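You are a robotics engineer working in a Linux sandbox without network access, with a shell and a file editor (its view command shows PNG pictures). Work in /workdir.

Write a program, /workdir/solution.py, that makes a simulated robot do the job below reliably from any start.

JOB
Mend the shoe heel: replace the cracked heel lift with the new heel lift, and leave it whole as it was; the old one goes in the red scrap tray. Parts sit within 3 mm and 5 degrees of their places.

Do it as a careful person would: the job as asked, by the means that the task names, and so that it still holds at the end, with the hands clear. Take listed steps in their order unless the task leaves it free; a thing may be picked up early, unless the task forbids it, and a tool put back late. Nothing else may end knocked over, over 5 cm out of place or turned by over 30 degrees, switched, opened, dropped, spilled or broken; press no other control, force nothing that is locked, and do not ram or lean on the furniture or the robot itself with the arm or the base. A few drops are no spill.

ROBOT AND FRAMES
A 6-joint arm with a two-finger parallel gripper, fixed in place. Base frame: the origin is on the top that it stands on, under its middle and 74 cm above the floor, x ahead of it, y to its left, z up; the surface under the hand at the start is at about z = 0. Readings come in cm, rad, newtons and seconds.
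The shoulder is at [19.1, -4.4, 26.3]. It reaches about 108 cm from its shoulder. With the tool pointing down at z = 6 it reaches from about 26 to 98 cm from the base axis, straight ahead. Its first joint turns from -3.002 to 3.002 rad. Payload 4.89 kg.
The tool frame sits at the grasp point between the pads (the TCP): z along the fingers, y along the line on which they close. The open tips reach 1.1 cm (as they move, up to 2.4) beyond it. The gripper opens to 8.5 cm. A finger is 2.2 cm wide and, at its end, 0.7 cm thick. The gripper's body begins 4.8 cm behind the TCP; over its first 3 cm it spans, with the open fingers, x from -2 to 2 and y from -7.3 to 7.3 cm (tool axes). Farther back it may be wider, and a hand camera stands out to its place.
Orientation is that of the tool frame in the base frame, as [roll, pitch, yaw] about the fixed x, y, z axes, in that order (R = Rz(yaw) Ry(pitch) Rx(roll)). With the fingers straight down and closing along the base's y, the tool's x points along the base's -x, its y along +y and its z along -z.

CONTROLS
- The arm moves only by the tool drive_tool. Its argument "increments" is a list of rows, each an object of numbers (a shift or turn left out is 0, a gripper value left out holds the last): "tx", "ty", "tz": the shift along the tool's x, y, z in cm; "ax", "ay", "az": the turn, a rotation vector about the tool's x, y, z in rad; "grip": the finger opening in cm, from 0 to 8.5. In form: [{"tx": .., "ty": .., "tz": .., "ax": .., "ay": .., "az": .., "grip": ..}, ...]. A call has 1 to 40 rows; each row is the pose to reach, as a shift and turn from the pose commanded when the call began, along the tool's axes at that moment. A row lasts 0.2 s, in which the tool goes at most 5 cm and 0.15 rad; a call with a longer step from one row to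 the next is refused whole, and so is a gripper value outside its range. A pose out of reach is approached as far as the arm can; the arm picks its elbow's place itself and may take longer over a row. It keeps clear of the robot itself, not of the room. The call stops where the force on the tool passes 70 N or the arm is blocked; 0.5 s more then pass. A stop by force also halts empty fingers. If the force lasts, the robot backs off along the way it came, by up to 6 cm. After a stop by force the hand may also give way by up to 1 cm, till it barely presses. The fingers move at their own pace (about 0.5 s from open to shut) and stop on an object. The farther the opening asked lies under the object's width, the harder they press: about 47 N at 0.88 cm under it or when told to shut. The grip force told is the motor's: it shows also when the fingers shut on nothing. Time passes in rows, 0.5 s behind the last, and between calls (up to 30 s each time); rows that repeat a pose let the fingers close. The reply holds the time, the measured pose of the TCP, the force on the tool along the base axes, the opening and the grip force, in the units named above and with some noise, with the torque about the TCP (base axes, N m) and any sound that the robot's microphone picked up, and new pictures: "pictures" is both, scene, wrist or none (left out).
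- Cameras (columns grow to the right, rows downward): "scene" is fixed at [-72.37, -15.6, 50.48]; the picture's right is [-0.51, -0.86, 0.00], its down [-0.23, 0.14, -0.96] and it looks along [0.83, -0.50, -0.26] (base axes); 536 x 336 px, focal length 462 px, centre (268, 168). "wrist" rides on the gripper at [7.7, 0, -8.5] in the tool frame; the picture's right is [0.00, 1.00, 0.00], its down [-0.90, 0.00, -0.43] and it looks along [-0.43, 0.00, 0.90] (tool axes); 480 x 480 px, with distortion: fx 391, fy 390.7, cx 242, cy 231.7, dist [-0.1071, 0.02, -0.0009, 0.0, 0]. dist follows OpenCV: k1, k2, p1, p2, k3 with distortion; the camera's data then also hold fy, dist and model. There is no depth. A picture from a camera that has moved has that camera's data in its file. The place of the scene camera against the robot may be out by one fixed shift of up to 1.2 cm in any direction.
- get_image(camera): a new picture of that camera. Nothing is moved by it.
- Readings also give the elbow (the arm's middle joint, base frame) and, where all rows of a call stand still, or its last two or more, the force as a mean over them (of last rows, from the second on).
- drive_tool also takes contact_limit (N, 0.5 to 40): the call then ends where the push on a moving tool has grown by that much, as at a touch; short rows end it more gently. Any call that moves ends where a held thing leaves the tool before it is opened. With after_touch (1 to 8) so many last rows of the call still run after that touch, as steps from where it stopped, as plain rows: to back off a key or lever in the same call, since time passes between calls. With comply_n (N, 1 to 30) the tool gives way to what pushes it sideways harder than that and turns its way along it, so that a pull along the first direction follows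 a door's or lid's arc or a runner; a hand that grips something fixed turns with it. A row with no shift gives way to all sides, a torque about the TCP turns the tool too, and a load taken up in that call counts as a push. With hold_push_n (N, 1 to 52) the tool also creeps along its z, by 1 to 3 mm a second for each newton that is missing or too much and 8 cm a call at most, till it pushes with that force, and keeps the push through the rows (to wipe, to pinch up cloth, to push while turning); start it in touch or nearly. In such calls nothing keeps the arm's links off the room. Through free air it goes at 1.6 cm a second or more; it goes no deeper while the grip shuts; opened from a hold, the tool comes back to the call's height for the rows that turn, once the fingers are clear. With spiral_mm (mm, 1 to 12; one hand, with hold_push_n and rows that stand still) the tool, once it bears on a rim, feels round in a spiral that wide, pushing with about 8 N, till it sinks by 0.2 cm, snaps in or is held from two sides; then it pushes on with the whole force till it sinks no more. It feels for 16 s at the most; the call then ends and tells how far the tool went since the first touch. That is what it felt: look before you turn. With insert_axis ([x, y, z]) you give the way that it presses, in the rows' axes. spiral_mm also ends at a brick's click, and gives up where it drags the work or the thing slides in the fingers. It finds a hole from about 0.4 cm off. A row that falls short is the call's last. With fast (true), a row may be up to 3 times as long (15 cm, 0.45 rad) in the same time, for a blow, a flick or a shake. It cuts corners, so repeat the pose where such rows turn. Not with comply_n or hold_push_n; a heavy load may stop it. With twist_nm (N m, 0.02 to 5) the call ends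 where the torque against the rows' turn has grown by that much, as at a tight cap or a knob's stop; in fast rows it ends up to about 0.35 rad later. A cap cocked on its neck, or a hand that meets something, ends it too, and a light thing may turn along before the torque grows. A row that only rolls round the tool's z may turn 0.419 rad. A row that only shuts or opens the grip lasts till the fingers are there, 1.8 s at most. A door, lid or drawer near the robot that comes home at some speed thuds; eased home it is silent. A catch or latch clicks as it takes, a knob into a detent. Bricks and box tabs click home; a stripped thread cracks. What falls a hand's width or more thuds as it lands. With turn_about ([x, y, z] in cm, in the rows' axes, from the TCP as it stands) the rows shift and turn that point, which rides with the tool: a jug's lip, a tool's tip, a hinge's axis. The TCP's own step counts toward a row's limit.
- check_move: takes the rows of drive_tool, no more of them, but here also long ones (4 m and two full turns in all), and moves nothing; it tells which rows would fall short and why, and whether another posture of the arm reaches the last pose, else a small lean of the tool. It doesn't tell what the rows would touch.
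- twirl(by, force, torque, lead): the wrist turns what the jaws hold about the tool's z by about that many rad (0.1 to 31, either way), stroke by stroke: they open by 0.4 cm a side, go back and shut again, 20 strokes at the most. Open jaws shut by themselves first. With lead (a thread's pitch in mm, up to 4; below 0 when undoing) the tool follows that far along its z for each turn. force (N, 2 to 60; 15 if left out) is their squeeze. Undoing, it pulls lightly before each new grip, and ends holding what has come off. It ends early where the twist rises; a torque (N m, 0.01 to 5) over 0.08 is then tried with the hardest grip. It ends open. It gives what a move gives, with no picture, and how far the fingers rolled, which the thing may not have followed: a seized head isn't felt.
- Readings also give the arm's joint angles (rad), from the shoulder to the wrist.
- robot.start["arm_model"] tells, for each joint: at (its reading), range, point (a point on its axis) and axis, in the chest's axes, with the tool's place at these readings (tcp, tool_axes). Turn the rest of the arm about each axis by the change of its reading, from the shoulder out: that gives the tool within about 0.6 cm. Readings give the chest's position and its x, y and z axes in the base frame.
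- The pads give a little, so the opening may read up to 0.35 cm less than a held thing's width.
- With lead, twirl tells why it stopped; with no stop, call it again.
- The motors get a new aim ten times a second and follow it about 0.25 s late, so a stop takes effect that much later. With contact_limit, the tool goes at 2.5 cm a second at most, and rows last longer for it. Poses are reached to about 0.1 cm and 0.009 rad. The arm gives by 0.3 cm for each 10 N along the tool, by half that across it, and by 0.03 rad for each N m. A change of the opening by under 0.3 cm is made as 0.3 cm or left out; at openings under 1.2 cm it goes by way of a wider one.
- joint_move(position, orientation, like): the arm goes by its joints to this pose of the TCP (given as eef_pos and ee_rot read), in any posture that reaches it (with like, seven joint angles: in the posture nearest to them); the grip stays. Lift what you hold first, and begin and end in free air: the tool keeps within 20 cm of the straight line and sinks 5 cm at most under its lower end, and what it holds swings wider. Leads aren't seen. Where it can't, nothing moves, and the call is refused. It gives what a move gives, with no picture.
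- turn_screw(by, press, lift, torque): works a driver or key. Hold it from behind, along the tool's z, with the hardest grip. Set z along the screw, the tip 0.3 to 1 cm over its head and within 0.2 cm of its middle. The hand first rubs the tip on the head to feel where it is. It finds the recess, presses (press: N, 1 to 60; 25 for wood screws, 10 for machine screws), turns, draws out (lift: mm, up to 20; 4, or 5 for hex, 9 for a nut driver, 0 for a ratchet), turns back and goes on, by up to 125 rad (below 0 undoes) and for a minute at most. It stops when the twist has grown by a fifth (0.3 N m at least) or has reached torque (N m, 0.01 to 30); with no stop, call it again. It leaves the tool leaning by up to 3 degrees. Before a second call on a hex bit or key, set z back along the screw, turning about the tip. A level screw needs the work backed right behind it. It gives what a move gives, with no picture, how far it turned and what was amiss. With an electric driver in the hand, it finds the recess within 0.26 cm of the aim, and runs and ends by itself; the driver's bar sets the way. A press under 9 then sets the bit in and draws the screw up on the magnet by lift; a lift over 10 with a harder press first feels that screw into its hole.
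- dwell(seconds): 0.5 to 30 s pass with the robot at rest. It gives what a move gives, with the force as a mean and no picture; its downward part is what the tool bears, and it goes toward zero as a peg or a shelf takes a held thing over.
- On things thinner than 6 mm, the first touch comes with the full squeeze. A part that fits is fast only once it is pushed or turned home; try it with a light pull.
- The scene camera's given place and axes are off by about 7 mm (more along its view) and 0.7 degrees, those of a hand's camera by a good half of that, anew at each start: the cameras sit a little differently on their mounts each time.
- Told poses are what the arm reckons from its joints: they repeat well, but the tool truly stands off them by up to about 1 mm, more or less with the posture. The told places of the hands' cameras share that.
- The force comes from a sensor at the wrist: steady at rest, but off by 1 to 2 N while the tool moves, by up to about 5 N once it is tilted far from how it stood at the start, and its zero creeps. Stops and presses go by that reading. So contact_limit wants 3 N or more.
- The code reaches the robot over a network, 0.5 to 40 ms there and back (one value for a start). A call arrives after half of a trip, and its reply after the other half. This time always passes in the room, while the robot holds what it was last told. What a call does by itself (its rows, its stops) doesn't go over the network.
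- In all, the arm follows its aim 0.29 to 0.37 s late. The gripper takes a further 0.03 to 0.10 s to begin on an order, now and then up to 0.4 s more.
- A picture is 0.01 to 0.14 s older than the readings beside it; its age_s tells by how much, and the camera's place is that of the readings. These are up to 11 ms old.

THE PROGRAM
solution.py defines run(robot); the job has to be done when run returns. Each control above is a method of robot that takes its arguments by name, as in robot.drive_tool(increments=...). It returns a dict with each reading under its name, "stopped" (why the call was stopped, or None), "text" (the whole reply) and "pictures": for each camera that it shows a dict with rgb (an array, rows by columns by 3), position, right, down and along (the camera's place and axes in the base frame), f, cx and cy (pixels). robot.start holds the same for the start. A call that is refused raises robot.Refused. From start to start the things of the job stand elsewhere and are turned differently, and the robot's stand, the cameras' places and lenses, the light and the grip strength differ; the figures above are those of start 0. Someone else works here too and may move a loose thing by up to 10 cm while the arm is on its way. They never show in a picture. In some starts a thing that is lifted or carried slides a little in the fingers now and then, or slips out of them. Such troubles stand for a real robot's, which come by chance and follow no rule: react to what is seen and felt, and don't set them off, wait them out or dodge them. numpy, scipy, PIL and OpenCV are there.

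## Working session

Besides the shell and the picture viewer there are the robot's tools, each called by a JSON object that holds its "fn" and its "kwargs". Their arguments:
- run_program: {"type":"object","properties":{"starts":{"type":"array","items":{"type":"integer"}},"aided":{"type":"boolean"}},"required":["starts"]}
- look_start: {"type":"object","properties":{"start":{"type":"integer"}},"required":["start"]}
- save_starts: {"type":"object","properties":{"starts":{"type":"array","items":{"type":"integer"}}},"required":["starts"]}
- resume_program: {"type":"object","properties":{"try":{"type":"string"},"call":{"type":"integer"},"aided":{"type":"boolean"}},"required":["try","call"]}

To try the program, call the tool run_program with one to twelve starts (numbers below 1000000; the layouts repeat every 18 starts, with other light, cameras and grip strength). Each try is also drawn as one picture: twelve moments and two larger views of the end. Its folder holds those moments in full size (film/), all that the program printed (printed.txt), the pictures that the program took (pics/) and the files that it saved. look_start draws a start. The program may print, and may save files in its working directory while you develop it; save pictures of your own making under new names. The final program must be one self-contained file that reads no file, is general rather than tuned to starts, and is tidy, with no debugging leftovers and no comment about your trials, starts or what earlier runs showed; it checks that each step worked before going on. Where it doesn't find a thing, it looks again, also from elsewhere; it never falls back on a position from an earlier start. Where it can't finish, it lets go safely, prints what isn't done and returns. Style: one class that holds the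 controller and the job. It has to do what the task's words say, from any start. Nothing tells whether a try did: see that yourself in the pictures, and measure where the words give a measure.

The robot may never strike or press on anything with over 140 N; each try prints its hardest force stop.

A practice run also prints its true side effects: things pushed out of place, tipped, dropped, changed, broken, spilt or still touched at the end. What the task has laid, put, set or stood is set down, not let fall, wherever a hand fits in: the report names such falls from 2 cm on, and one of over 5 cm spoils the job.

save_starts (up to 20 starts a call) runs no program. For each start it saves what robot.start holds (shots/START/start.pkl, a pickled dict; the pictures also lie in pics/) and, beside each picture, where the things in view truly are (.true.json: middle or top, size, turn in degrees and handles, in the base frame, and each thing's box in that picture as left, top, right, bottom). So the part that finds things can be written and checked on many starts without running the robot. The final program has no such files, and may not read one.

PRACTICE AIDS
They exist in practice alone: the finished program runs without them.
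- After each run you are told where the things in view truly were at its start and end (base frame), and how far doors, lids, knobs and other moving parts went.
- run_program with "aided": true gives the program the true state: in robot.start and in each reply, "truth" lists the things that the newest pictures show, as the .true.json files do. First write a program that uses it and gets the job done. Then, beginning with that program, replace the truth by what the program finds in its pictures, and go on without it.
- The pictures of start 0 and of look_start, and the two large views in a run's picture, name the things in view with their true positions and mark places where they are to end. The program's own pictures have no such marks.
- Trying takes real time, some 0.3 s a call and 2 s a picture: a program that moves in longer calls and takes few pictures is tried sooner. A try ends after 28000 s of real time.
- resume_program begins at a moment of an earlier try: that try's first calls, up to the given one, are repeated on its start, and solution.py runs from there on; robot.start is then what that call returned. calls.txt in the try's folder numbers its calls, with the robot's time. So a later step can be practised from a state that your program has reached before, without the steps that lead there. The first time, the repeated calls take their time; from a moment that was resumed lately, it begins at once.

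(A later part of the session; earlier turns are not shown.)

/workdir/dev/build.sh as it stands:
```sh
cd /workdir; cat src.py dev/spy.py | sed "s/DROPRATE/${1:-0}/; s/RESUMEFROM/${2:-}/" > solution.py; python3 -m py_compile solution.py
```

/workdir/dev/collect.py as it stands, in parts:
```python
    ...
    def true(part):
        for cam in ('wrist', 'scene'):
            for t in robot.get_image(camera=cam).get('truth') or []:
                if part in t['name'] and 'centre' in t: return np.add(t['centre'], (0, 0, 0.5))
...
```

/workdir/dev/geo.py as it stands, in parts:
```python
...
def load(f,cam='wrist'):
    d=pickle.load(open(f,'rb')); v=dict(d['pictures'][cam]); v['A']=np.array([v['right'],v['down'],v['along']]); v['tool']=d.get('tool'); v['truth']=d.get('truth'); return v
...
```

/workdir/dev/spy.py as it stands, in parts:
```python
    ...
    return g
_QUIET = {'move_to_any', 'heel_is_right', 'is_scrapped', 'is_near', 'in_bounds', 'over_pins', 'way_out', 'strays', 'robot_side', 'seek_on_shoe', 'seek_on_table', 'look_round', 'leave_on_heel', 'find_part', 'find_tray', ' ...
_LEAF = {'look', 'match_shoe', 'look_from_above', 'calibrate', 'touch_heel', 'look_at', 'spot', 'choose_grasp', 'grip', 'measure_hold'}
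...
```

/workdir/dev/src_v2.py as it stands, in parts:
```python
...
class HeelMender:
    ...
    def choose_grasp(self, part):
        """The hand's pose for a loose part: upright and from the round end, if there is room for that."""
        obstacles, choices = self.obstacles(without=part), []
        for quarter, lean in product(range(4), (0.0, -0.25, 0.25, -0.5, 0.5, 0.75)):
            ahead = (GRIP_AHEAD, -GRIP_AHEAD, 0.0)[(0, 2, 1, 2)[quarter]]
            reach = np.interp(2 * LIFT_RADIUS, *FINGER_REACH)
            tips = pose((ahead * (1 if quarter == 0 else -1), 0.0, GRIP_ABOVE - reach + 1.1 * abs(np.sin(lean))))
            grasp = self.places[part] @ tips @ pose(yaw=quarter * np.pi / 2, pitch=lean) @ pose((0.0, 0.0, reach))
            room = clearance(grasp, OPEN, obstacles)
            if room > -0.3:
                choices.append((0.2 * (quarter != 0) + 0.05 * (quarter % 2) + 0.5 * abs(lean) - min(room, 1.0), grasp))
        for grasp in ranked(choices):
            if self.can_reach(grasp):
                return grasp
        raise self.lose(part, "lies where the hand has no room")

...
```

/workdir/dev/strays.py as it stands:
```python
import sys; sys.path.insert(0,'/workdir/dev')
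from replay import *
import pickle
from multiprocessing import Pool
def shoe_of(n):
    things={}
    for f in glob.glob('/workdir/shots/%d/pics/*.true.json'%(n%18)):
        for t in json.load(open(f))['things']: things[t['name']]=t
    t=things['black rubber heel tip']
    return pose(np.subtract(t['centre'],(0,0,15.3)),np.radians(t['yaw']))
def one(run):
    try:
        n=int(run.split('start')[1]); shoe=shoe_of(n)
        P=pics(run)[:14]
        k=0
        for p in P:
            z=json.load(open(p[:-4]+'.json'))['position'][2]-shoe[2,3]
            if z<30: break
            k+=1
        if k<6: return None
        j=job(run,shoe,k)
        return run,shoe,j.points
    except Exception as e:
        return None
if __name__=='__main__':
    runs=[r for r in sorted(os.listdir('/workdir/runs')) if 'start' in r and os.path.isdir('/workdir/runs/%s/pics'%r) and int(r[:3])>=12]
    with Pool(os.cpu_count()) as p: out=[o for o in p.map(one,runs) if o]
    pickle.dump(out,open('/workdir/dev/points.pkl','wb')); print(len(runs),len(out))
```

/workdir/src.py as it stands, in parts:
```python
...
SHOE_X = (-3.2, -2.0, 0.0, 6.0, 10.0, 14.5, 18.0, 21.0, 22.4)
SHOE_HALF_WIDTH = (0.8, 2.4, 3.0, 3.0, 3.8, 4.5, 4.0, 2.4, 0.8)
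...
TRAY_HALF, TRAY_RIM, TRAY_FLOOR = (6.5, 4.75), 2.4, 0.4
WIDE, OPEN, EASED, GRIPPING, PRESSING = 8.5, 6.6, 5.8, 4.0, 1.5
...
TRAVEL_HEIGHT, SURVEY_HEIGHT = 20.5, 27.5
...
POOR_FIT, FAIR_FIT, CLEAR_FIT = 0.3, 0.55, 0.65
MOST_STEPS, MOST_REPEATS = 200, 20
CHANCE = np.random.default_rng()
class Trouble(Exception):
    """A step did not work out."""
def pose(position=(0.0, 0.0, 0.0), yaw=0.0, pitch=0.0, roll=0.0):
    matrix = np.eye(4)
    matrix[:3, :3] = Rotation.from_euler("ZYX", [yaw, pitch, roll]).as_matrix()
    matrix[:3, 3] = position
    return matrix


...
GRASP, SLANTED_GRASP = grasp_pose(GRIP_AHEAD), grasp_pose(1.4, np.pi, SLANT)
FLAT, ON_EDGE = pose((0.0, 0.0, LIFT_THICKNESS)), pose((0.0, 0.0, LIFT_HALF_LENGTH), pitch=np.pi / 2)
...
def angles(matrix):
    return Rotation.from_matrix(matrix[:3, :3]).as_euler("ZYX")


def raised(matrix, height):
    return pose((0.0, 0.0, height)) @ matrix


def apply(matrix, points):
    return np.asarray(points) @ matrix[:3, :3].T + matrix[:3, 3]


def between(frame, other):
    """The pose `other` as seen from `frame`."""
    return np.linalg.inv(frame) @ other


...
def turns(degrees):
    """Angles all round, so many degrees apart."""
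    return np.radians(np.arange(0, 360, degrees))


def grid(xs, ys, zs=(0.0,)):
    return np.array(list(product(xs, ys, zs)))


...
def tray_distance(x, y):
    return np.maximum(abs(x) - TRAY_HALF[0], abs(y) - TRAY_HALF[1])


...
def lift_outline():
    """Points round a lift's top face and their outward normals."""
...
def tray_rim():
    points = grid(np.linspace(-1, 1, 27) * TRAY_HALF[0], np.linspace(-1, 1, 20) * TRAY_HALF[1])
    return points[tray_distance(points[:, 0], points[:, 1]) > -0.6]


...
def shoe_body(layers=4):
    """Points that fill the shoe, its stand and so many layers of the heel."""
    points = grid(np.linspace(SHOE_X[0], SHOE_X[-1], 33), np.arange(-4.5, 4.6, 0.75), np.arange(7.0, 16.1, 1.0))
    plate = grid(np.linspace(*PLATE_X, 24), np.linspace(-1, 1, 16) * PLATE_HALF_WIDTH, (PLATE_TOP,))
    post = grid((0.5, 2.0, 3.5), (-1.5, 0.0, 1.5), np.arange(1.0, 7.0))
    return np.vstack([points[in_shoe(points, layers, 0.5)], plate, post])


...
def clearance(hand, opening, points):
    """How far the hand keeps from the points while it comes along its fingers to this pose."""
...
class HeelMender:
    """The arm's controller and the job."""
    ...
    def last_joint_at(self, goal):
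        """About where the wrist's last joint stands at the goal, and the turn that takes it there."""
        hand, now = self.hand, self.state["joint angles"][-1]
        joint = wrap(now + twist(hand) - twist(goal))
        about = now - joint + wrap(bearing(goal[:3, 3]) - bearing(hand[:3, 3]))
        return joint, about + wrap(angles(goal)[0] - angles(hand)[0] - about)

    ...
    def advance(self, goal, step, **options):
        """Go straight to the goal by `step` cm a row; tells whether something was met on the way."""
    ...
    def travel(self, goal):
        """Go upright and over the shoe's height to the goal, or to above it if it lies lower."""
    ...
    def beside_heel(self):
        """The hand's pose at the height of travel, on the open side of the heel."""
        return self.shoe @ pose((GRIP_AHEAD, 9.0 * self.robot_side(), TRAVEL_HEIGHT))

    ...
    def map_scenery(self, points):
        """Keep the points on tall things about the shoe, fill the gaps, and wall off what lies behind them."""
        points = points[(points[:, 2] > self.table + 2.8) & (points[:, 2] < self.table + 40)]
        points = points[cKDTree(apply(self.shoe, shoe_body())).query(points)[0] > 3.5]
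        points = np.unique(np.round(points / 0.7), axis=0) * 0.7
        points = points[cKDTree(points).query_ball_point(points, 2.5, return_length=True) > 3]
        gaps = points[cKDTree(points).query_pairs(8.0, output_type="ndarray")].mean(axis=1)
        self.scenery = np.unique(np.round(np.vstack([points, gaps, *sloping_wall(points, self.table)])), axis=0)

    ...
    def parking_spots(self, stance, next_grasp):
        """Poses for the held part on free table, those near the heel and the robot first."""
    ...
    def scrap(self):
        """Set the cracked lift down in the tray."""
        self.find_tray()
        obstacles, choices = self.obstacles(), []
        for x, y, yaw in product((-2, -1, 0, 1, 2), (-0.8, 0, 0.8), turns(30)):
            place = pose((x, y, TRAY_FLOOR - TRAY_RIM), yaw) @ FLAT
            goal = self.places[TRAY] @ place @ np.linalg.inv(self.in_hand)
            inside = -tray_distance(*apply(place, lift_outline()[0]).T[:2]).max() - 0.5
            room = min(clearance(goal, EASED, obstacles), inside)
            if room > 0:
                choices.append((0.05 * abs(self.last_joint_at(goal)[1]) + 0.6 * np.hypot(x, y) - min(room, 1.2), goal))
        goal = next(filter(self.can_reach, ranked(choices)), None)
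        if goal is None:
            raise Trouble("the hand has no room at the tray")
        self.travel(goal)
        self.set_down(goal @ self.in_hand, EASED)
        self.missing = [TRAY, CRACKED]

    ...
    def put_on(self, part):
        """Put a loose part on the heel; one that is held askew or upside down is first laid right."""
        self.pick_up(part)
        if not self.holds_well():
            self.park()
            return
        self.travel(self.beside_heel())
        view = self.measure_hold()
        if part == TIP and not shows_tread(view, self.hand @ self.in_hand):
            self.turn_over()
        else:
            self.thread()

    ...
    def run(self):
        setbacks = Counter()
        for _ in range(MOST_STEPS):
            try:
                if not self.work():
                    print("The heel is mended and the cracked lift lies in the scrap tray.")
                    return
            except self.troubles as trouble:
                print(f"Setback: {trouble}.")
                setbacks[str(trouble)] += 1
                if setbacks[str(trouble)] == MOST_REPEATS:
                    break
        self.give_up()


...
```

```bash
cd /workdir && cp src.py dev/src_v9.py && python3 - <<'EOF'
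s=open('src.py').read()
def rep(old,new):
    global s
    assert s.count(old)==1, old
    s=s.replace(old,new)
rep('''    points = grid(np.linspace(SHOE_X[0], SHOE_X[-1], 33), np.arange(-4.5, 4.6, 0.75), np.arange(7.0, 16.1, 1.0))
''','''    points = grid(np.linspace(SHOE_X[0], SHOE_X[-1], 33), np.linspace(-0.99, 0.99, 11), np.arange(7.0, 16.1, 1.0))
    points[:, 1] *= np.interp(points[:, 0], SHOE_X, SHOE_HALF_WIDTH)
''')
rep('''        """Keep the points on tall things about the shoe, fill the gaps, and wall off what lies behind them."""
''','''        """Keep the crowded points on tall things beside the shoe, fill the gaps, and wall off what lies behind."""
''')
rep('''        points = points[cKDTree(apply(self.shoe, shoe_body())).query(points)[0] > 3.5]
''','''        points = points[cKDTree(apply(self.shoe, shoe_body())[:, :2]).query(points[:, :2])[0] > 3.5]
''')
rep('''query_ball_point(points, 2.5, return_length=True) > 3]''','''query_ball_point(points, 4.0, return_length=True) > 8]''')
rep('''product((-2, -1, 0, 1, 2), (-0.8, 0, 0.8), turns(30))''','''product((-2, -1, 0, 1, 2), (-1, -0.5, 0, 0.5, 1), turns(30))''')
rep('''            if room > 0:
                choices.append((0.05 * abs(self.last_joint_at(goal)[1]) + 0.6 * np.hypot(x, y) - min(room, 1.2), goal))
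''','''            if room > -0.3:
                choices.append((0.05 * abs(self.last_joint_at(goal)[1]) + 0.3 * np.hypot(x, y) - min(room, 1.2), goal))
''')
rep('''                self.travel(self.beside_heel())
                self.advance(raised(self.hand, -TRAVEL_HEIGHT), 0.5, contact_limit=4.5)
''','''                spots = (place @ np.linalg.inv(self.in_hand) for place in self.parking_spots(FLAT, GRASP))
                self.travel(next(spots, self.beside_heel()))
                self.advance(raised(self.hand, -TRAVEL_HEIGHT), 0.5, contact_limit=4.5)
''')
rep('''MOST_STEPS, MOST_REPEATS = 200, 20''','''MOST_SECONDS, MOST_REPEATS = 4000, 20''')
rep('''        for _ in range(MOST_STEPS):
''','''        while self.state["time_s"] < self.robot.start["time_s"] + MOST_SECONDS:
''')
open('src.py','w').write(s)
EOF
awk 'length>120' src.py; python3 - <<'EOF'
import sys,glob,json; sys.path.insert(0,'/workdir/dev'); sys.path.insert(0,'/workdir')
from strays import *
import pickle
print(pickle.load(open('/workdir/shots/1000/start.pkl','rb'))['time_s'])
seen={}
for d in glob.glob('/workdir/shots/*'):
    n=int(os.path.basename(d))
    for f in glob.glob(d+'/pics/*.true.json'):
        for t in json.load(open(f))['things']:
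            if t['name']=='heel scrap':
                p=between(shoe_of(n),pose(t['top'],np.radians(t['yaw']))); seen[n%18]=(*p[:2,3].round(1),round(np.degrees(angles(p)[0])))
print(sorted(seen))
in_hand=np.linalg.inv(GRASP)
for x0,y0,a in sorted(set(seen.values())):
    tray=pose((x0,y0,2.4),np.radians(a)); body=shoe_body(0); obstacles=np.vstack([body,apply(tray,tray_rim())]); out=[]
    for x,y,yaw in product((-2,-1,0,1,2),(-1,-.5,0,.5,1),turns(30)):
        place=pose((x,y,TRAY_FLOOR-TRAY_RIM),yaw)@FLAT; goal=tray@place@GRASP
        inside=-tray_distance(*apply(place,lift_outline()[0]).T[:2]).max()-0.5
        c=clearance(goal,EASED,obstacles); room=min(c,inside)
        out.append((0.3*np.hypot(x,y)-min(room,1.2),x,y,np.degrees(yaw),c,inside))
    print((x0,y0,a)); [print('   cost %.2f x %.1f y %.1f yaw %.0f clear %.2f inside %.2f'%r) for r in sorted(out)[:4]]
EOF
grep -L INJECTED runs/*/log.txt | xargs grep -h -A0 "left the tool" | sed -E 's/.*drive_tool (S\[[^|]*).*stopped in (row [0-9]+).*/\1 \2/' | cut -c1-60 | tr '\n' ';'
```

```text
0.0
[0, 1, 2, 3, 4, 5, 6, 7, 8, 9, 10, 11, 12, 13, 14, 15, 16, 17]
(np.float64(-1.6), np.float64(-10.3), 168)
   cost -1.20 x 0.0 y 0.0 yaw 270 clear 1.20 inside 1.65
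   cost -1.00 x 0.0 y 0.5 yaw 270 clear 1.60 inside 1.15
   cost -0.85 x 0.0 y 0.5 yaw 240 clear 1.00 inside 1.16
   cost -0.85 x 0.0 y 0.5 yaw 300 clear 1.00 inside 1.16
(np.float64(-0.7), np.float64(-11.8), -17)
   cost -1.20 x 0.0 y 0.0 yaw 90 clear 1.60 inside 1.65
   cost -1.00 x 0.0 y -0.5 yaw 90 clear 1.60 inside 1.15
   cost -1.00 x 0.0 y 0.5 yaw 90 clear 1.60 inside 1.15
   cost -0.85 x 0.0 y -0.5 yaw 120 clear 1.00 inside 1.16
(np.float64(17.0), np.float64(-10.5), 0)
   cost -0.68 x 0.0 y -0.5 yaw 60 clear 0.83 inside 1.16
   cost -0.36 x 0.0 y -1.0 yaw 60 clear 0.71 inside 0.66
   cost -0.36 x 0.0 y -1.0 yaw 120 clear 0.71 inside 0.66
   cost -0.35 x 0.0 y -1.0 yaw 90 clear 0.84 inside 0.65
(np.float64(17.1), np.float64(-10.5), 0)
   cost -0.67 x 0.0 y -0.5 yaw 60 clear 0.82 inside 1.16
   cost -0.36 x 0.0 y -1.0 yaw 60 clear 0.71 inside 0.66
   cost -0.36 x 0.0 y -1.0 yaw 120 clear 0.71 inside 0.66
   cost -0.35 x 0.0 y -1.0 yaw 90 clear 0.84 inside 0.65
S[0.64 0.01 16.08 row 6;--;S[0.83 -0.06 15.12 row 3;--;S[0.69 -0.07 15.11 row 1;--;S[0.79 0.02 15.12 row 3;--;S[0.79 -0.08 15.08 row 3;--;S[-13.43 -0.03 7.56 row 27;--;S[-11.39 0.07 4.07 row 34;--;S[0.67 -0.01 20.47 row 5;--;S[-7.26 -7.93 11.33 row 7;--;S[-17.31 -9.95 9.28 row 6;--;S[0.11 -0.00 18.64 row 4;245   434  touch_heel RAISED Trouble('the hand did not get w;245   434 press_home RAISED Trouble('the hand did not get wh;--;S[0.72 -0.05 17.19 row 7;--;S[-11.19 -2.01 3.86 row 34;--;S[0.13 -0.01 18.64 row 4;185   326  touch_heel RAISED Trouble('the hand did not get w;185   326 press_home RAISED Trouble('the hand did not get wh;--;S[-4.41 -11.15 7.85 row 5;--;S[0.71 -0.08 19.22 row 9;--;S[0.71 -0.02 20.55 row 5;--;S[-10.27 -1.65 20.48 row 15;--;S[0.71 -0.08 17.20 row 8;--;S[-17.28 -12.05 3.64 row 5;--;S[-10.51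 -12.06 12.80 row 12;--;S[0.04 -0.01 19.04 row 4;--;S[0.12 -0.08 19.13 row 4;--;S[2.69 -12.05 5.39 row 31;--;S[0.75 -0.02 20.55 row 5;--;S[0.05 -0.02 19.25 row 4;--;S[0.72 -7.06 20.07 row 5;--;S[0.11 -0.04 18.26 row 4;--;S[2.81 -13.92 17.64 row 12;--;S[0.11 -0.01 18.62 row 4;--;S[-13.23 -13.97 10.98 row 7;
```

```bash
cd /workdir && sed -i "s/_QUIET = {/_QUIET = {'withdraw', /" dev/spy.py && sh dev/build.sh 0
```

```text
(no output)
```

{"fn": "run_program", "kwargs": {"starts": [109,104,37], "aided": true}}

```text
start 109: the program ran to its end; ended at 495 s after 252 calls; force stops 0; side effects: none; picture: runs/044_start109/film.png
truly, at the start (base frame, cm): new heel lift middle [80.1, -30.2, 14.5], turned -119.0 degrees; pale heel lift middle [70.7, -43.7, 27.3], turned -135.0 degrees; dark heel lift middle [70.7, -43.7, 28.3], turned -135.0 degrees; black rubber heel tip middle [70.7, -43.7, 29.3], turned -135.0 degrees; cracked heel lift middle [70.7, -43.7, 26.3], turned -135.0 degrees; heel scrap top [51.2, -48.4, 14.4], turned -135.0 degrees
truly, at the end (base frame, cm): new heel lift middle [70.7, -43.7, 26.3], turned -135.0 degrees; pale heel lift middle [70.7, -43.7, 27.3], turned -135.0 degrees; dark heel lift middle [70.7, -43.7, 28.3], turned -134.0 degrees; black rubber heel tip middle [70.7, -43.7, 29.3], turned -135.0 degrees; cracked heel lift middle [50.8, -48.0, 14.9], turned -75.0 degrees; heel scrap top [51.2, -48.4, 14.4], turned -135.0 degrees; leaflet middle [77.7, -63.4, 27.3], turned -133.0 degrees; red scrap tray middle [51.2, -48.4, 15.2], turned -135.0 degrees
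Setback: the pale heel lift left the fingers.
Setback: the pale heel lift left the fingers.
The heel is mended and the cracked lift lies in the scrap tray.

start 104: the program ran to its end; ended at 440 s after 234 calls; force stops 0; side effects: none; picture: runs/044_start104/film.png
truly, at the start (base frame, cm): new heel lift middle [46.8, 23.9, 0.5], turned -11.0 degrees; pale heel lift middle [65.9, 25.9, 13.3], turned 0.0 degrees; dark heel lift middle [65.9, 25.9, 14.3], turned 0.0 degrees; black rubber heel tip middle [65.9, 25.9, 15.3], turned 0.0 degrees; cracked heel lift middle [65.9, 25.9, 12.3], turned 0.0 degrees; heel scrap top [83.0, 15.4, 0.4], turned 0.0 degrees
truly, at the end (base frame, cm): new heel lift middle [65.9, 25.9, 12.3], turned 1.0 degrees; pale heel lift middle [65.9, 25.9, 13.3], turned 0.0 degrees; dark heel lift middle [65.9, 25.9, 14.3], turned 0.0 degrees; black rubber heel tip middle [65.9, 25.9, 15.3], turned 0.0 degrees; cracked heel lift middle [83.0, 15.1, 0.9], turned 60.0 degrees; heel scrap top [83.0, 15.4, 0.4], turned 0.0 degrees; leaflet middle [66.1, 44.4, 13.3], turned 5.0 degrees; red scrap tray middle [83.0, 15.4, 1.2], turned 0.0 degrees
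Setback: the new heel lift is not where it was.
The heel is mended and the cracked lift lies in the scrap tray.

start 37: the program ran to its end; ended at 531 s after 270 calls; force stops 0; side effects: none; picture: runs/044_start37/film.png
truly, at the start (base frame, cm): new heel lift middle [80.1, -30.2, 14.5], turned -119.0 degrees; pale heel lift middle [70.7, -43.7, 27.3], turned -135.0 degrees; dark heel lift middle [70.7, -43.7, 28.3], turned -135.0 degrees; black rubber heel tip middle [70.7, -43.7, 29.3], turned -135.0 degrees; cracked heel lift middle [70.7, -43.7, 26.3], turned -135.0 degrees; heel scrap top [51.2, -48.4, 14.4], turned -135.0 degrees
truly, at the end (base frame, cm): new heel lift middle [70.7, -43.7, 26.3], turned -135.0 degrees; pale heel lift middle [70.7, -43.6, 27.3], turned -134.0 degrees; dark heel lift middle [70.7, -43.7, 28.3], turned -134.0 degrees; black rubber heel tip middle [70.7, -43.7, 29.3], turned -135.0 degrees; cracked heel lift middle [50.8, -48.1, 14.9], turned -75.0 degrees; heel scrap top [51.2, -48.4, 14.4], turned -135.0 degrees; leaflet middle [77.7, -63.4, 27.3], turned -133.0 degrees; red scrap tray middle [51.2, -48.4, 15.2], turned -135.0 degrees
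Setback: the dark heel lift left the fingers.
Setback: the dark heel lift left the fingers.
Setback: the dark heel lift left the fingers.
The heel is mended and the cracked lift lies in the scrap tray.
```

```bash
cd /workdir && cat > dev/slips.py <<'EOF'
import glob,re,numpy as np
for f in sorted(glob.glob('/workdir/runs/*/log.txt')):
    L=open(f).read().split('\n')
    last_inj=-99
    for i,l in enumerate(L):
        if 'INJECTED' in l: last_inj=i
        m=re.search(r"RAISED Trouble\('the (.*) left the fingers",l)
        if m and i-last_inj>3 and 'RAISED' not in L[i-1]:
            h=re.search(r'drive_tool S\[([^|]*)\|(\S+)',L[i-1])
            name=m.group(1); t=next((x for x in L[i:i+60] if 'TRUTH' in x and name in x),'')
            t=re.search(r'S\[([^|]*)\|(\S+).*tilt (\S+)',t)
            if h:
                a=np.array(h.group(1).split(),float)
                print(f.split('/')[3][:14].ljust(14),name[:6],l.split()[2][:8].ljust(8),a.round(1),'->',(np.array(t.group(1).split(),float).round(1).tolist(),t.group(3)) if t else None)
EOF
python3 dev/slips.py
```

```text
010_start0     cracke take_off [ 0.6  0.  16.1] -> ([-0.0, -0.0, 12.8], '0')
011_start0     rubber set_down [-13.4  -0.    7.6] -> ([-14.3, 0.2, 1.0], '0')
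011_start3     rubber set_down [-11.4   0.1   4.1] -> ([-12.2, 0.2, 1.0], '0')
012_start0     cracke take_off [ 0.7 -0.  20.5] -> ([17.2, -11.2, 1.4], '0')
012_start0     new he pick_up  [-7.3 -7.9 11.3] -> ([-7.4, -7.3, 1.0], '0')
012_start0     pale h pick_up  [-17.3 -10.    9.3] -> ([-18.2, -9.9, 1.0], '0')
012_start3     pale h take_off [ 0.7 -0.  17.2] -> ([-0.1, 0.0, 13.8], '0')
012_start5     dark h set_down [-11.2  -2.    3.9] -> ([-12.3, -1.8, 1.0], '0')
013_start10    cracke set_down [-12.    3.1   3.6] -> ([17.3, -11.3, 1.4], '180')
014_start9     new he pick_up  [ -4.4 -11.2   7.8] -> ([-4.8, -10.5, 1.1], '0')
016_start22    new he pick_up  [-10.3  -1.6  20.5] -> ([-11.2, 3.8, 1.0], '0')
017_start36    pale h set_down [-17.3 -12.    3.6] -> None
018_start37    rubber take     [-10.5 -12.1  12.8] -> ([-7.5, -11.9, 1.0], '0')
021_start47    new he take     [-12.   -3.8   9.3] -> ([-11.6, -2.6, 1.0], '0')
021_start47    pale h take     [-13.3 -14.   14.2] -> ([-14.2, -14.4, 1.0], '0')
022_start55    rubber set_down [  2.7 -12.    5.4] -> ([2.2, -12.6, 0.9], '0')
022_start55    pale h take_off [ 0.8 -0.  20.6] -> ([5.6, 6.1, 1.7], '15')
022_start57    rubber set_down [-11.3   0.   15.4] -> ([-13.0, -7.4, 1.5], '168')
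026_start59    dark h set_down [-11.5  -1.4   7.8] -> ([-13.0, -2.8, 1.1], '180')
027_start70    pale h set_down [-14.2  -0.2   7.9] -> ([-13.3, 1.6, 1.0], '180')
029_start76    pale h take     [-11.2   3.9  18.3] -> ([-0.0, 0.0, 13.8], '180')
029_start76    dark h take     [-11.1   3.9   9. ] -> ([-11.7, 3.9, 1.0], '180')
030_start78    pale h put_on   [-5.7 -5.2 20.5] -> ([-0.1, 0.0, 13.9], '0')
030_start81    pale h set_down [ -9.9 -19.9   4.3] -> None
030_start81    new he take     [ -4.6 -11.4  16.3] -> ([0.0, 0.0, 12.8], '0')
030_start81    dark h take     [-11.4  -2.1  18. ] -> ([-16.9, -0.7, 1.0], '0')
041_start1002  rubber take_off [ 0.7 -7.1 20.1] -> ([-10.5, -21.8, 1.1], '0')
041_start1008  dark h take     [  2.8 -13.9  17.6] -> ([1.7, -12.3, 1.1], '0')
041_start1055  dark h take     [-13.2 -14.   11. ] -> ([-13.8, -13.5, 1.0], '0')
044_start109   pale h take_off [ 0.7  0.  17.9] -> ([-0.1, -0.1, 13.8], '0')
044_start109   pale h take_off [ 0.7 -0.  17.5] -> ([1.8, -22.0, 1.0], '0')
044_start37    dark h take_off [ 0.6  0.  18.3] -> ([0.0, -0.0, 14.8], '0')
044_start37    dark h take_off [ 0.7 -8.9 20.5] -> ([-0.2, -7.3, 1.0], '0')
044_start37    dark h take     [ -9.3 -10.   14.1] -> ([-10.2, -9.8, 1.0], '0')
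```

```bash
cd /workdir && cp src.py solution.py && cat >> solution.py <<'EOF'


MOST_REPEATS = 1
def _scrap(self):
    raise Trouble("forced fault")
HeelMender.scrap = _scrap
EOF
```

```text
(no output)
```

{"fn": "run_program", "kwargs": {"starts": [1], "aided": true}}

```text
start 1: the program ran to its end; ended at 197 s after 103 calls; force stops 0; side effects: none; picture: runs/045_start1/film.png
truly, at the start (base frame, cm): new heel lift middle [80.1, -30.2, 14.5], turned -119.0 degrees; pale heel lift middle [70.7, -43.7, 27.3], turned -135.0 degrees; dark heel lift middle [70.7, -43.7, 28.3], turned -135.0 degrees; black rubber heel tip middle [70.7, -43.7, 29.3], turned -135.0 degrees; cracked heel lift middle [70.7, -43.7, 26.3], turned -135.0 degrees; heel scrap top [51.2, -48.4, 14.4], turned -135.0 degrees; red scrap tray middle [51.2, -48.4, 15.2], turned -135.0 degrees
truly, at the end (base frame, cm): new heel lift middle [80.1, -30.2, 14.5], turned -119.0 degrees; pale heel lift middle [53.7, -29.6, 14.5], turned -135.0 degrees; dark heel lift middle [66.4, -28.2, 14.5], turned -135.0 degrees; black rubber heel tip middle [60.8, -36.6, 14.5], turned -135.0 degrees; cracked heel lift middle [59.4, -21.1, 14.5], turned -135.0 degrees; heel scrap top [51.2, -48.4, 14.4], turned -135.0 degrees; leaflet middle [77.7, -63.4, 27.3], turned -133.0 degrees; red scrap tray middle [51.2, -48.4, 15.2], turned -135.0 degrees
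Setback: forced fault.
Not done: putting the cracked heel lift in the scrap tray.
Not done: building the heel on the new heel lift.
Not done: pressing the rubber heel tip home and checking the heel.
```

```bash
cd /workdir && cp src.py solution.py && cp src.py dev/src_v10.py && python3 -m py_compile solution.py && tail -4 solution.py
```

```text
def run(robot):
    HeelMender(robot).run()
```

{"fn": "run_program", "kwargs": {"starts": [112,113,114,115,116,117,118,119,120,121,122,123], "aided": false}}

```text
start 112: the program ran to its end; ended at 530 s after 270 calls; force stops 0; side effects: none; picture: runs/046_start112/film.png
truly, at the start (base frame, cm): new heel lift middle [49.4, -22.2, 0.5], turned -117.0 degrees; pale heel lift middle [57.9, -28.3, 13.3], turned -45.0 degrees; dark heel lift middle [57.9, -28.3, 14.3], turned -45.0 degrees; black rubber heel tip middle [57.9, -28.3, 15.3], turned -45.0 degrees; cracked heel lift middle [57.9, -28.3, 12.3], turned -45.0 degrees; heel scrap top [62.5, -47.8, 0.4], turned -45.0 degrees; red scrap tray middle [62.5, -47.8, 1.2], turned -45.0 degrees
truly, at the end (base frame, cm): new heel lift middle [57.8, -28.3, 12.3], turned -45.0 degrees; pale heel lift middle [57.9, -28.3, 13.3], turned -46.0 degrees; dark heel lift middle [57.9, -28.3, 14.3], turned -45.0 degrees; black rubber heel tip middle [57.9, -28.3, 15.3], turned -45.0 degrees; cracked heel lift middle [62.1, -48.2, 0.9], turned 15.0 degrees; heel scrap top [62.5, -47.8, 0.4], turned -45.0 degrees; leaflet middle [72.0, -10.5, 13.3], turned -47.0 degrees; red scrap tray middle [62.5, -47.8, 1.2], turned -45.0 degrees
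Setback: the dark heel lift left the fingers.
Setback: the dark heel lift did not go on the pins.
The heel is mended and the cracked lift lies in the scrap tray.

start 113: the program ran to its end; ended at 451 s after 237 calls; force stops 0; side effects: none; picture: runs/046_start113/film.png
truly, at the start (base frame, cm): new heel lift middle [53.0, -18.9, 14.5], turned -152.0 degrees; pale heel lift middle [67.2, -33.1, 27.3], turned -135.0 degrees; dark heel lift middle [67.2, -33.1, 28.3], turned -135.0 degrees; black rubber heel tip middle [67.2, -33.1, 29.3], turned -135.0 degrees; cracked heel lift middle [67.2, -33.1, 26.3], turned -135.0 degrees; heel scrap top [47.7, -37.8, 14.4], turned -135.0 degrees
truly, at the end (base frame, cm): new heel lift middle [67.1, -33.1, 26.3], turned -135.0 degrees; pale heel lift middle [67.2, -33.1, 27.3], turned -136.0 degrees; dark heel lift middle [67.2, -33.1, 28.3], turned -135.0 degrees; black rubber heel tip middle [67.2, -33.1, 29.3], turned -135.0 degrees; cracked heel lift middle [47.4, -37.4, 14.9], turned -75.0 degrees; heel scrap top [47.7, -37.8, 14.4], turned -135.0 degrees; leaflet middle [76.8, -53.8, 27.3], turned -134.0 degrees; red scrap tray middle [47.7, -37.8, 15.2], turned -135.0 degrees
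Setback: the dark heel lift left the fingers.
The heel is mended and the cracked lift lies in the scrap tray.

start 114: the program ran to its end; ended at 409 s after 215 calls; force stops 0; side effects: none; picture: runs/046_start114/film.png
truly, at the start (base frame, cm): new heel lift middle [57.1, -17.0, 14.5], turned -168.0 degrees; pale heel lift middle [70.7, -29.5, 27.3], turned -135.0 degrees; dark heel lift middle [70.7, -29.5, 28.3], turned -135.0 degrees; black rubber heel tip middle [70.7, -29.5, 29.3], turned -135.0 degrees; cracked heel lift middle [70.7, -29.5, 26.3], turned -135.0 degrees; heel scrap top [51.2, -34.2, 14.4], turned -135.0 degrees
truly, at the end (base frame, cm): new heel lift middle [70.7, -29.5, 26.3], turned -135.0 degrees; pale heel lift middle [70.8, -29.5, 27.3], turned -135.0 degrees; dark heel lift middle [70.8, -29.5, 28.3], turned -135.0 degrees; black rubber heel tip middle [70.7, -29.5, 29.3], turned -135.0 degrees; cracked heel lift middle [50.8, -33.9, 14.9], turned -75.0 degrees; heel scrap top [51.2, -34.2, 14.4], turned -135.0 degrees; leaflet middle [83.7, -44.4, 27.3], turned -147.0 degrees; red scrap tray middle [51.2, -34.2, 15.2], turned -135.0 degrees
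The heel is mended and the cracked lift lies in the scrap tray.

start 115: the program ran to its end; ended at 444 s after 220 calls; force stops 0; side effects: none; picture: runs/046_start115/film.png
truly, at the start (base frame, cm): new heel lift middle [57.1, -40.4, 14.5], turned -62.0 degrees; pale heel lift middle [67.2, -47.2, 27.3], turned -135.0 degrees; dark heel lift middle [67.2, -47.2, 28.3], turned -135.0 degrees; black rubber heel tip middle [67.2, -47.2, 29.3], turned -135.0 degrees; cracked heel lift middle [67.2, -47.2, 26.3], turned -135.0 degrees; heel scrap top [47.7, -51.9, 14.4], turned -135.0 degrees
truly, at the end (base frame, cm): new heel lift middle [67.1, -47.2, 26.3], turned -134.0 degrees; pale heel lift middle [67.1, -47.2, 27.3], turned -135.0 degrees; dark heel lift middle [67.2, -47.2, 28.3], turned -135.0 degrees; black rubber heel tip middle [67.2, -47.2, 29.3], turned -135.0 degrees; cracked heel lift middle [47.3, -51.7, 14.9], turned -75.0 degrees; heel scrap top [47.7, -51.9, 14.4], turned -135.0 degrees; leaflet middle [74.8, -64.8, 27.3], turned -142.0 degrees; red scrap tray middle [47.7, -51.9, 15.2], turned -135.0 degrees
The heel is mended and the cracked lift lies in the scrap tray.

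start 116: the program ran to its end; ended at 442 s after 236 calls; force stops 0; side effects: none; picture: runs/046_start116/film.png
truly, at the start (base frame, cm): new heel lift middle [63.7, -28.2, 14.5], turned -1.0 degrees; pale heel lift middle [67.2, -40.2, 27.3], turned -135.0 degrees; dark heel lift middle [67.2, -40.2, 28.3], turned -135.0 degrees; black rubber heel tip middle [67.2, -40.2, 29.3], turned -135.0 degrees; cracked heel lift middle [67.2, -40.2, 26.3], turned -135.0 degrees; heel scrap top [47.7, -44.8, 14.4], turned -135.0 degrees; red scrap tray middle [47.7, -44.8, 15.2], turned -135.0 degrees
truly, at the end (base frame, cm): new heel lift middle [67.2, -40.2, 26.3], turned -135.0 degrees; pale heel lift middle [67.2, -40.2, 27.3], turned -135.0 degrees; dark heel lift middle [67.2, -40.2, 28.3], turned -135.0 degrees; black rubber heel tip middle [67.2, -40.2, 29.3], turned -135.0 degrees; cracked heel lift middle [47.3, -44.6, 14.9], turned -75.0 degrees; heel scrap top [47.7, -44.8, 14.4], turned -135.0 degrees; leaflet middle [76.0, -60.4, 27.3], turned -153.0 degrees; red scrap tray middle [47.7, -44.8, 15.2], turned -135.0 degrees
Setback: the dark heel lift left the fingers.
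The heel is mended and the cracked lift lies in the scrap tray.

start 117: the program ran to its end; ended at 402 s after 216 calls; force stops 0; side effects: none; picture: runs/046_start117/film.png
truly, at the start (base frame, cm): new heel lift middle [63.1, -36.2, 14.5], turned -179.0 degrees; pale heel lift middle [67.2, -47.2, 27.3], turned -135.0 degrees; dark heel lift middle [67.2, -47.2, 28.3], turned -135.0 degrees; black rubber heel tip middle [67.2, -47.2, 29.3], turned -135.0 degrees; cracked heel lift middle [67.2, -47.2, 26.3], turned -135.0 degrees; heel scrap top [47.7, -51.9, 14.4], turned -135.0 degrees
truly, at the end (base frame, cm): new heel lift middle [67.2, -47.3, 26.3], turned -135.0 degrees; pale heel lift middle [67.2, -47.2, 27.3], turned -135.0 degrees; dark heel lift middle [67.2, -47.3, 28.3], turned -135.0 degrees; black rubber heel tip middle [67.2, -47.2, 29.3], turned -135.0 degrees; cracked heel lift middle [47.2, -51.5, 14.9], turned -75.0 degrees; heel scrap top [47.7, -51.9, 14.4], turned -135.0 degrees; leaflet middle [83.6, -66.6, 27.3], turned -130.0 degrees; red scrap tray middle [47.7, -51.9, 15.2], turned -135.0 degrees
The heel is mended and the cracked lift lies in the scrap tray.

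start 118: the program ran to its end; ended at 415 s after 214 calls; force stops 0; side effects: none; picture: runs/046_start118/film.png
truly, at the start (base frame, cm): new heel lift middle [69.6, 29.2, 14.5], turned -30.0 degrees; pale heel lift middle [75.9, 14.1, 27.3], turned -90.0 degrees; dark heel lift middle [75.9, 14.1, 28.3], turned -90.0 degrees; black rubber heel tip middle [75.9, 14.1, 29.3], turned -90.0 degrees; cracked heel lift middle [75.9, 14.1, 26.3], turned -90.0 degrees; heel scrap top [65.4, -3.0, 14.4], turned -90.0 degrees
truly, at the end (base frame, cm): new heel lift middle [75.9, 14.1, 26.3], turned -89.0 degrees; pale heel lift middle [75.9, 14.1, 27.3], turned -90.0 degrees; dark heel lift middle [75.9, 14.1, 28.3], turned -90.0 degrees; black rubber heel tip middle [75.9, 14.1, 29.3], turned -90.0 degrees; cracked heel lift middle [65.1, -3.0, 14.9], turned -30.0 degrees; heel scrap top [65.4, -3.0, 14.4], turned -90.0 degrees; leaflet middle [93.6, 4.2, 27.3], turned -97.0 degrees; red scrap tray middle [65.4, -3.0, 15.2], turned -90.0 degrees
The heel is mended and the cracked lift lies in the scrap tray.

start 119: the program ran to its end; ended at 422 s after 214 calls; force stops 0; side effects: none; picture: runs/046_start119/film.png
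truly, at the start (base frame, cm): new heel lift middle [22.8, -54.2, 0.5], turned 164.0 degrees; pale heel lift middle [25.9, -65.9, 13.3], turned -90.0 degrees; dark heel lift middle [25.9, -65.9, 14.3], turned -90.0 degrees; black rubber heel tip middle [25.9, -65.9, 15.3], turned -90.0 degrees; cracked heel lift middle [25.9, -65.9, 12.3], turned -90.0 degrees; heel scrap top [15.4, -83.0, 0.4], turned -90.0 degrees; letter o type middle [16.3, -32.7, 2.0], turned -90.0 degrees; letter e type middle [21.7, -32.7, 2.0], turned -90.0 degrees; letter m type middle [16.3, -27.3, 2.0], turned -90.0 degrees
truly, at the end (base frame, cm): new heel lift middle [25.9, -65.9, 12.3], turned -90.0 degrees; pale heel lift middle [25.9, -65.9, 13.3], turned -90.0 degrees; dark heel lift middle [25.9, -65.9, 14.3], turned -90.0 degrees; black rubber heel tip middle [25.9, -65.9, 15.3], turned -90.0 degrees; cracked heel lift middle [14.9, -83.2, 0.9], turned -30.0 degrees; heel scrap top [15.4, -83.0, 0.4], turned -90.0 degrees; leaflet middle [49.8, -73.3, 13.3], turned -84.0 degrees; red scrap tray middle [15.4, -83.0, 1.2], turned -90.0 degrees
The heel is mended and the cracked lift lies in the scrap tray.

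start 120: the program ran to its end; ended at 419 s after 225 calls; force stops 0; side effects: none; picture: runs/046_start120/film.png
truly, at the start (base frame, cm): new heel lift middle [71.7, -27.0, 14.5], turned -114.0 degrees; pale heel lift middle [70.7, -43.7, 27.3], turned -135.0 degrees; dark heel lift middle [70.7, -43.7, 28.3], turned -135.0 degrees; black rubber heel tip middle [70.7, -43.7, 29.3], turned -135.0 degrees; cracked heel lift middle [70.7, -43.7, 26.3], turned -135.0 degrees; heel scrap top [51.2, -48.4, 14.4], turned -135.0 degrees; red scrap tray middle [51.2, -48.4, 15.2], turned -135.0 degrees
truly, at the end (base frame, cm): new heel lift middle [70.7, -43.7, 26.3], turned -134.0 degrees; pale heel lift middle [70.8, -43.7, 27.3], turned -135.0 degrees; dark heel lift middle [70.7, -43.7, 28.3], turned -135.0 degrees; black rubber heel tip middle [70.7, -43.7, 29.3], turned -135.0 degrees; cracked heel lift middle [50.8, -48.1, 14.9], turned -75.0 degrees; heel scrap top [51.2, -48.4, 14.4], turned -135.0 degrees; leaflet middle [81.6, -62.7, 27.3], turned -138.0 degrees; red scrap tray middle [51.2, -48.4, 15.2], turned -135.0 degrees
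Setback: the pale heel lift left the fingers.
The heel is mended and the cracked lift lies in the scrap tray.

start 121: the program ran to its end; ended at 511 s after 257 calls; force stops 0; side effects: none; picture: runs/046_start121/film.png
truly, at the start (base frame, cm): new heel lift middle [55.6, 12.5, 0.5], turned -121.0 degrees; pale heel lift middle [75.9, 25.9, 13.3], turned 0.0 degrees; dark heel lift middle [75.9, 25.9, 14.3], turned 0.0 degrees; black rubber heel tip middle [75.9, 25.9, 15.3], turned 0.0 degrees; cracked heel lift middle [75.9, 25.9, 12.3], turned 0.0 degrees; heel scrap top [75.2, 14.1, 0.4], turned -17.0 degrees; letter o type middle [42.7, 16.3, 2.0], turned 0.0 degrees; letter m type middle [37.3, 16.3, 2.0], turned 0.0 degrees; letter e type middle [42.7, 21.7, 2.0], turned 0.0 degrees
truly, at the end (base frame, cm): new heel lift middle [75.9, 25.9, 12.3], turned 0.0 degrees; pale heel lift middle [75.9, 25.9, 13.3], turned 0.0 degrees; dark heel lift middle [75.9, 25.9, 14.3], turned 0.0 degrees; black rubber heel tip middle [75.9, 25.9, 15.3], turned 0.0 degrees; cracked heel lift middle [75.3, 14.1, 0.9], turned 75.0 degrees; heel scrap top [75.2, 14.1, 0.4], turned -17.0 degrees; leaflet middle [71.7, 47.5, 13.3], turned 14.0 degrees; red scrap tray middle [75.2, 14.1, 1.2], turned -17.0 degrees
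Setback: the pale heel lift was not gripped.
The heel is mended and the cracked lift lies in the scrap tray.

start 122: the program ran to its end; ended at 441 s after 235 calls; force stops 0; side effects: none; picture: runs/046_start122/film.png
truly, at the start (base frame, cm): new heel lift middle [46.8, 23.9, 0.5], turned -11.0 degrees; pale heel lift middle [65.9, 25.9, 13.3], turned 0.0 degrees; dark heel lift middle [65.9, 25.9, 14.3], turned 0.0 degrees; black rubber heel tip middle [65.9, 25.9, 15.3], turned 0.0 degrees; cracked heel lift middle [65.9, 25.9, 12.3], turned 0.0 degrees; heel scrap top [83.0, 15.4, 0.4], turned 0.0 degrees
truly, at the end (base frame, cm): new heel lift middle [65.9, 25.9, 12.3], turned 0.0 degrees; pale heel lift middle [65.9, 25.9, 13.3], turned 0.0 degrees; dark heel lift middle [65.9, 25.9, 14.3], turned 0.0 degrees; black rubber heel tip middle [65.9, 25.9, 15.3], turned 0.0 degrees; cracked heel lift middle [82.9, 14.9, 0.9], turned 60.0 degrees; heel scrap top [83.0, 15.4, 0.4], turned 0.0 degrees; leaflet middle [66.1, 44.4, 13.3], turned 5.0 degrees; red scrap tray middle [83.0, 15.4, 1.2], turned 0.0 degrees
Setback: the pale heel lift left the fingers.
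The heel is mended and the cracked lift lies in the scrap tray.

start 123: the program ran to its end; ended at 457 s after 238 calls; force stops 0; side effects: none; picture: runs/046_start123/film.png
truly, at the start (base frame, cm): new heel lift middle [78.1, -35.5, 14.5], turned -139.0 degrees; pale heel lift middle [67.2, -33.1, 27.3], turned -135.0 degrees; dark heel lift middle [67.2, -33.1, 28.3], turned -135.0 degrees; black rubber heel tip middle [67.2, -33.1, 29.3], turned -135.0 degrees; cracked heel lift middle [67.2, -33.1, 26.3], turned -135.0 degrees; heel scrap top [47.7, -37.8, 14.4], turned -135.0 degrees; red scrap tray middle [47.7, -37.8, 15.2], turned -135.0 degrees
truly, at the end (base frame, cm): new heel lift middle [67.2, -33.1, 26.3], turned -135.0 degrees; pale heel lift middle [67.2, -33.0, 27.3], turned -135.0 degrees; dark heel lift middle [67.2, -33.1, 28.3], turned -135.0 degrees; black rubber heel tip middle [67.2, -33.1, 29.3], turned -135.0 degrees; cracked heel lift middle [47.4, -37.3, 14.9], turned -75.0 degrees; heel scrap top [47.7, -37.8, 14.4], turned -135.0 degrees; leaflet middle [88.2, -47.3, 27.3], turned -132.0 degrees; red scrap tray middle [47.7, -37.8, 15.2], turned -135.0 degrees
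Setback: the new heel lift was not gripped.
The heel is mended and the cracked lift lies in the scrap tray.
```

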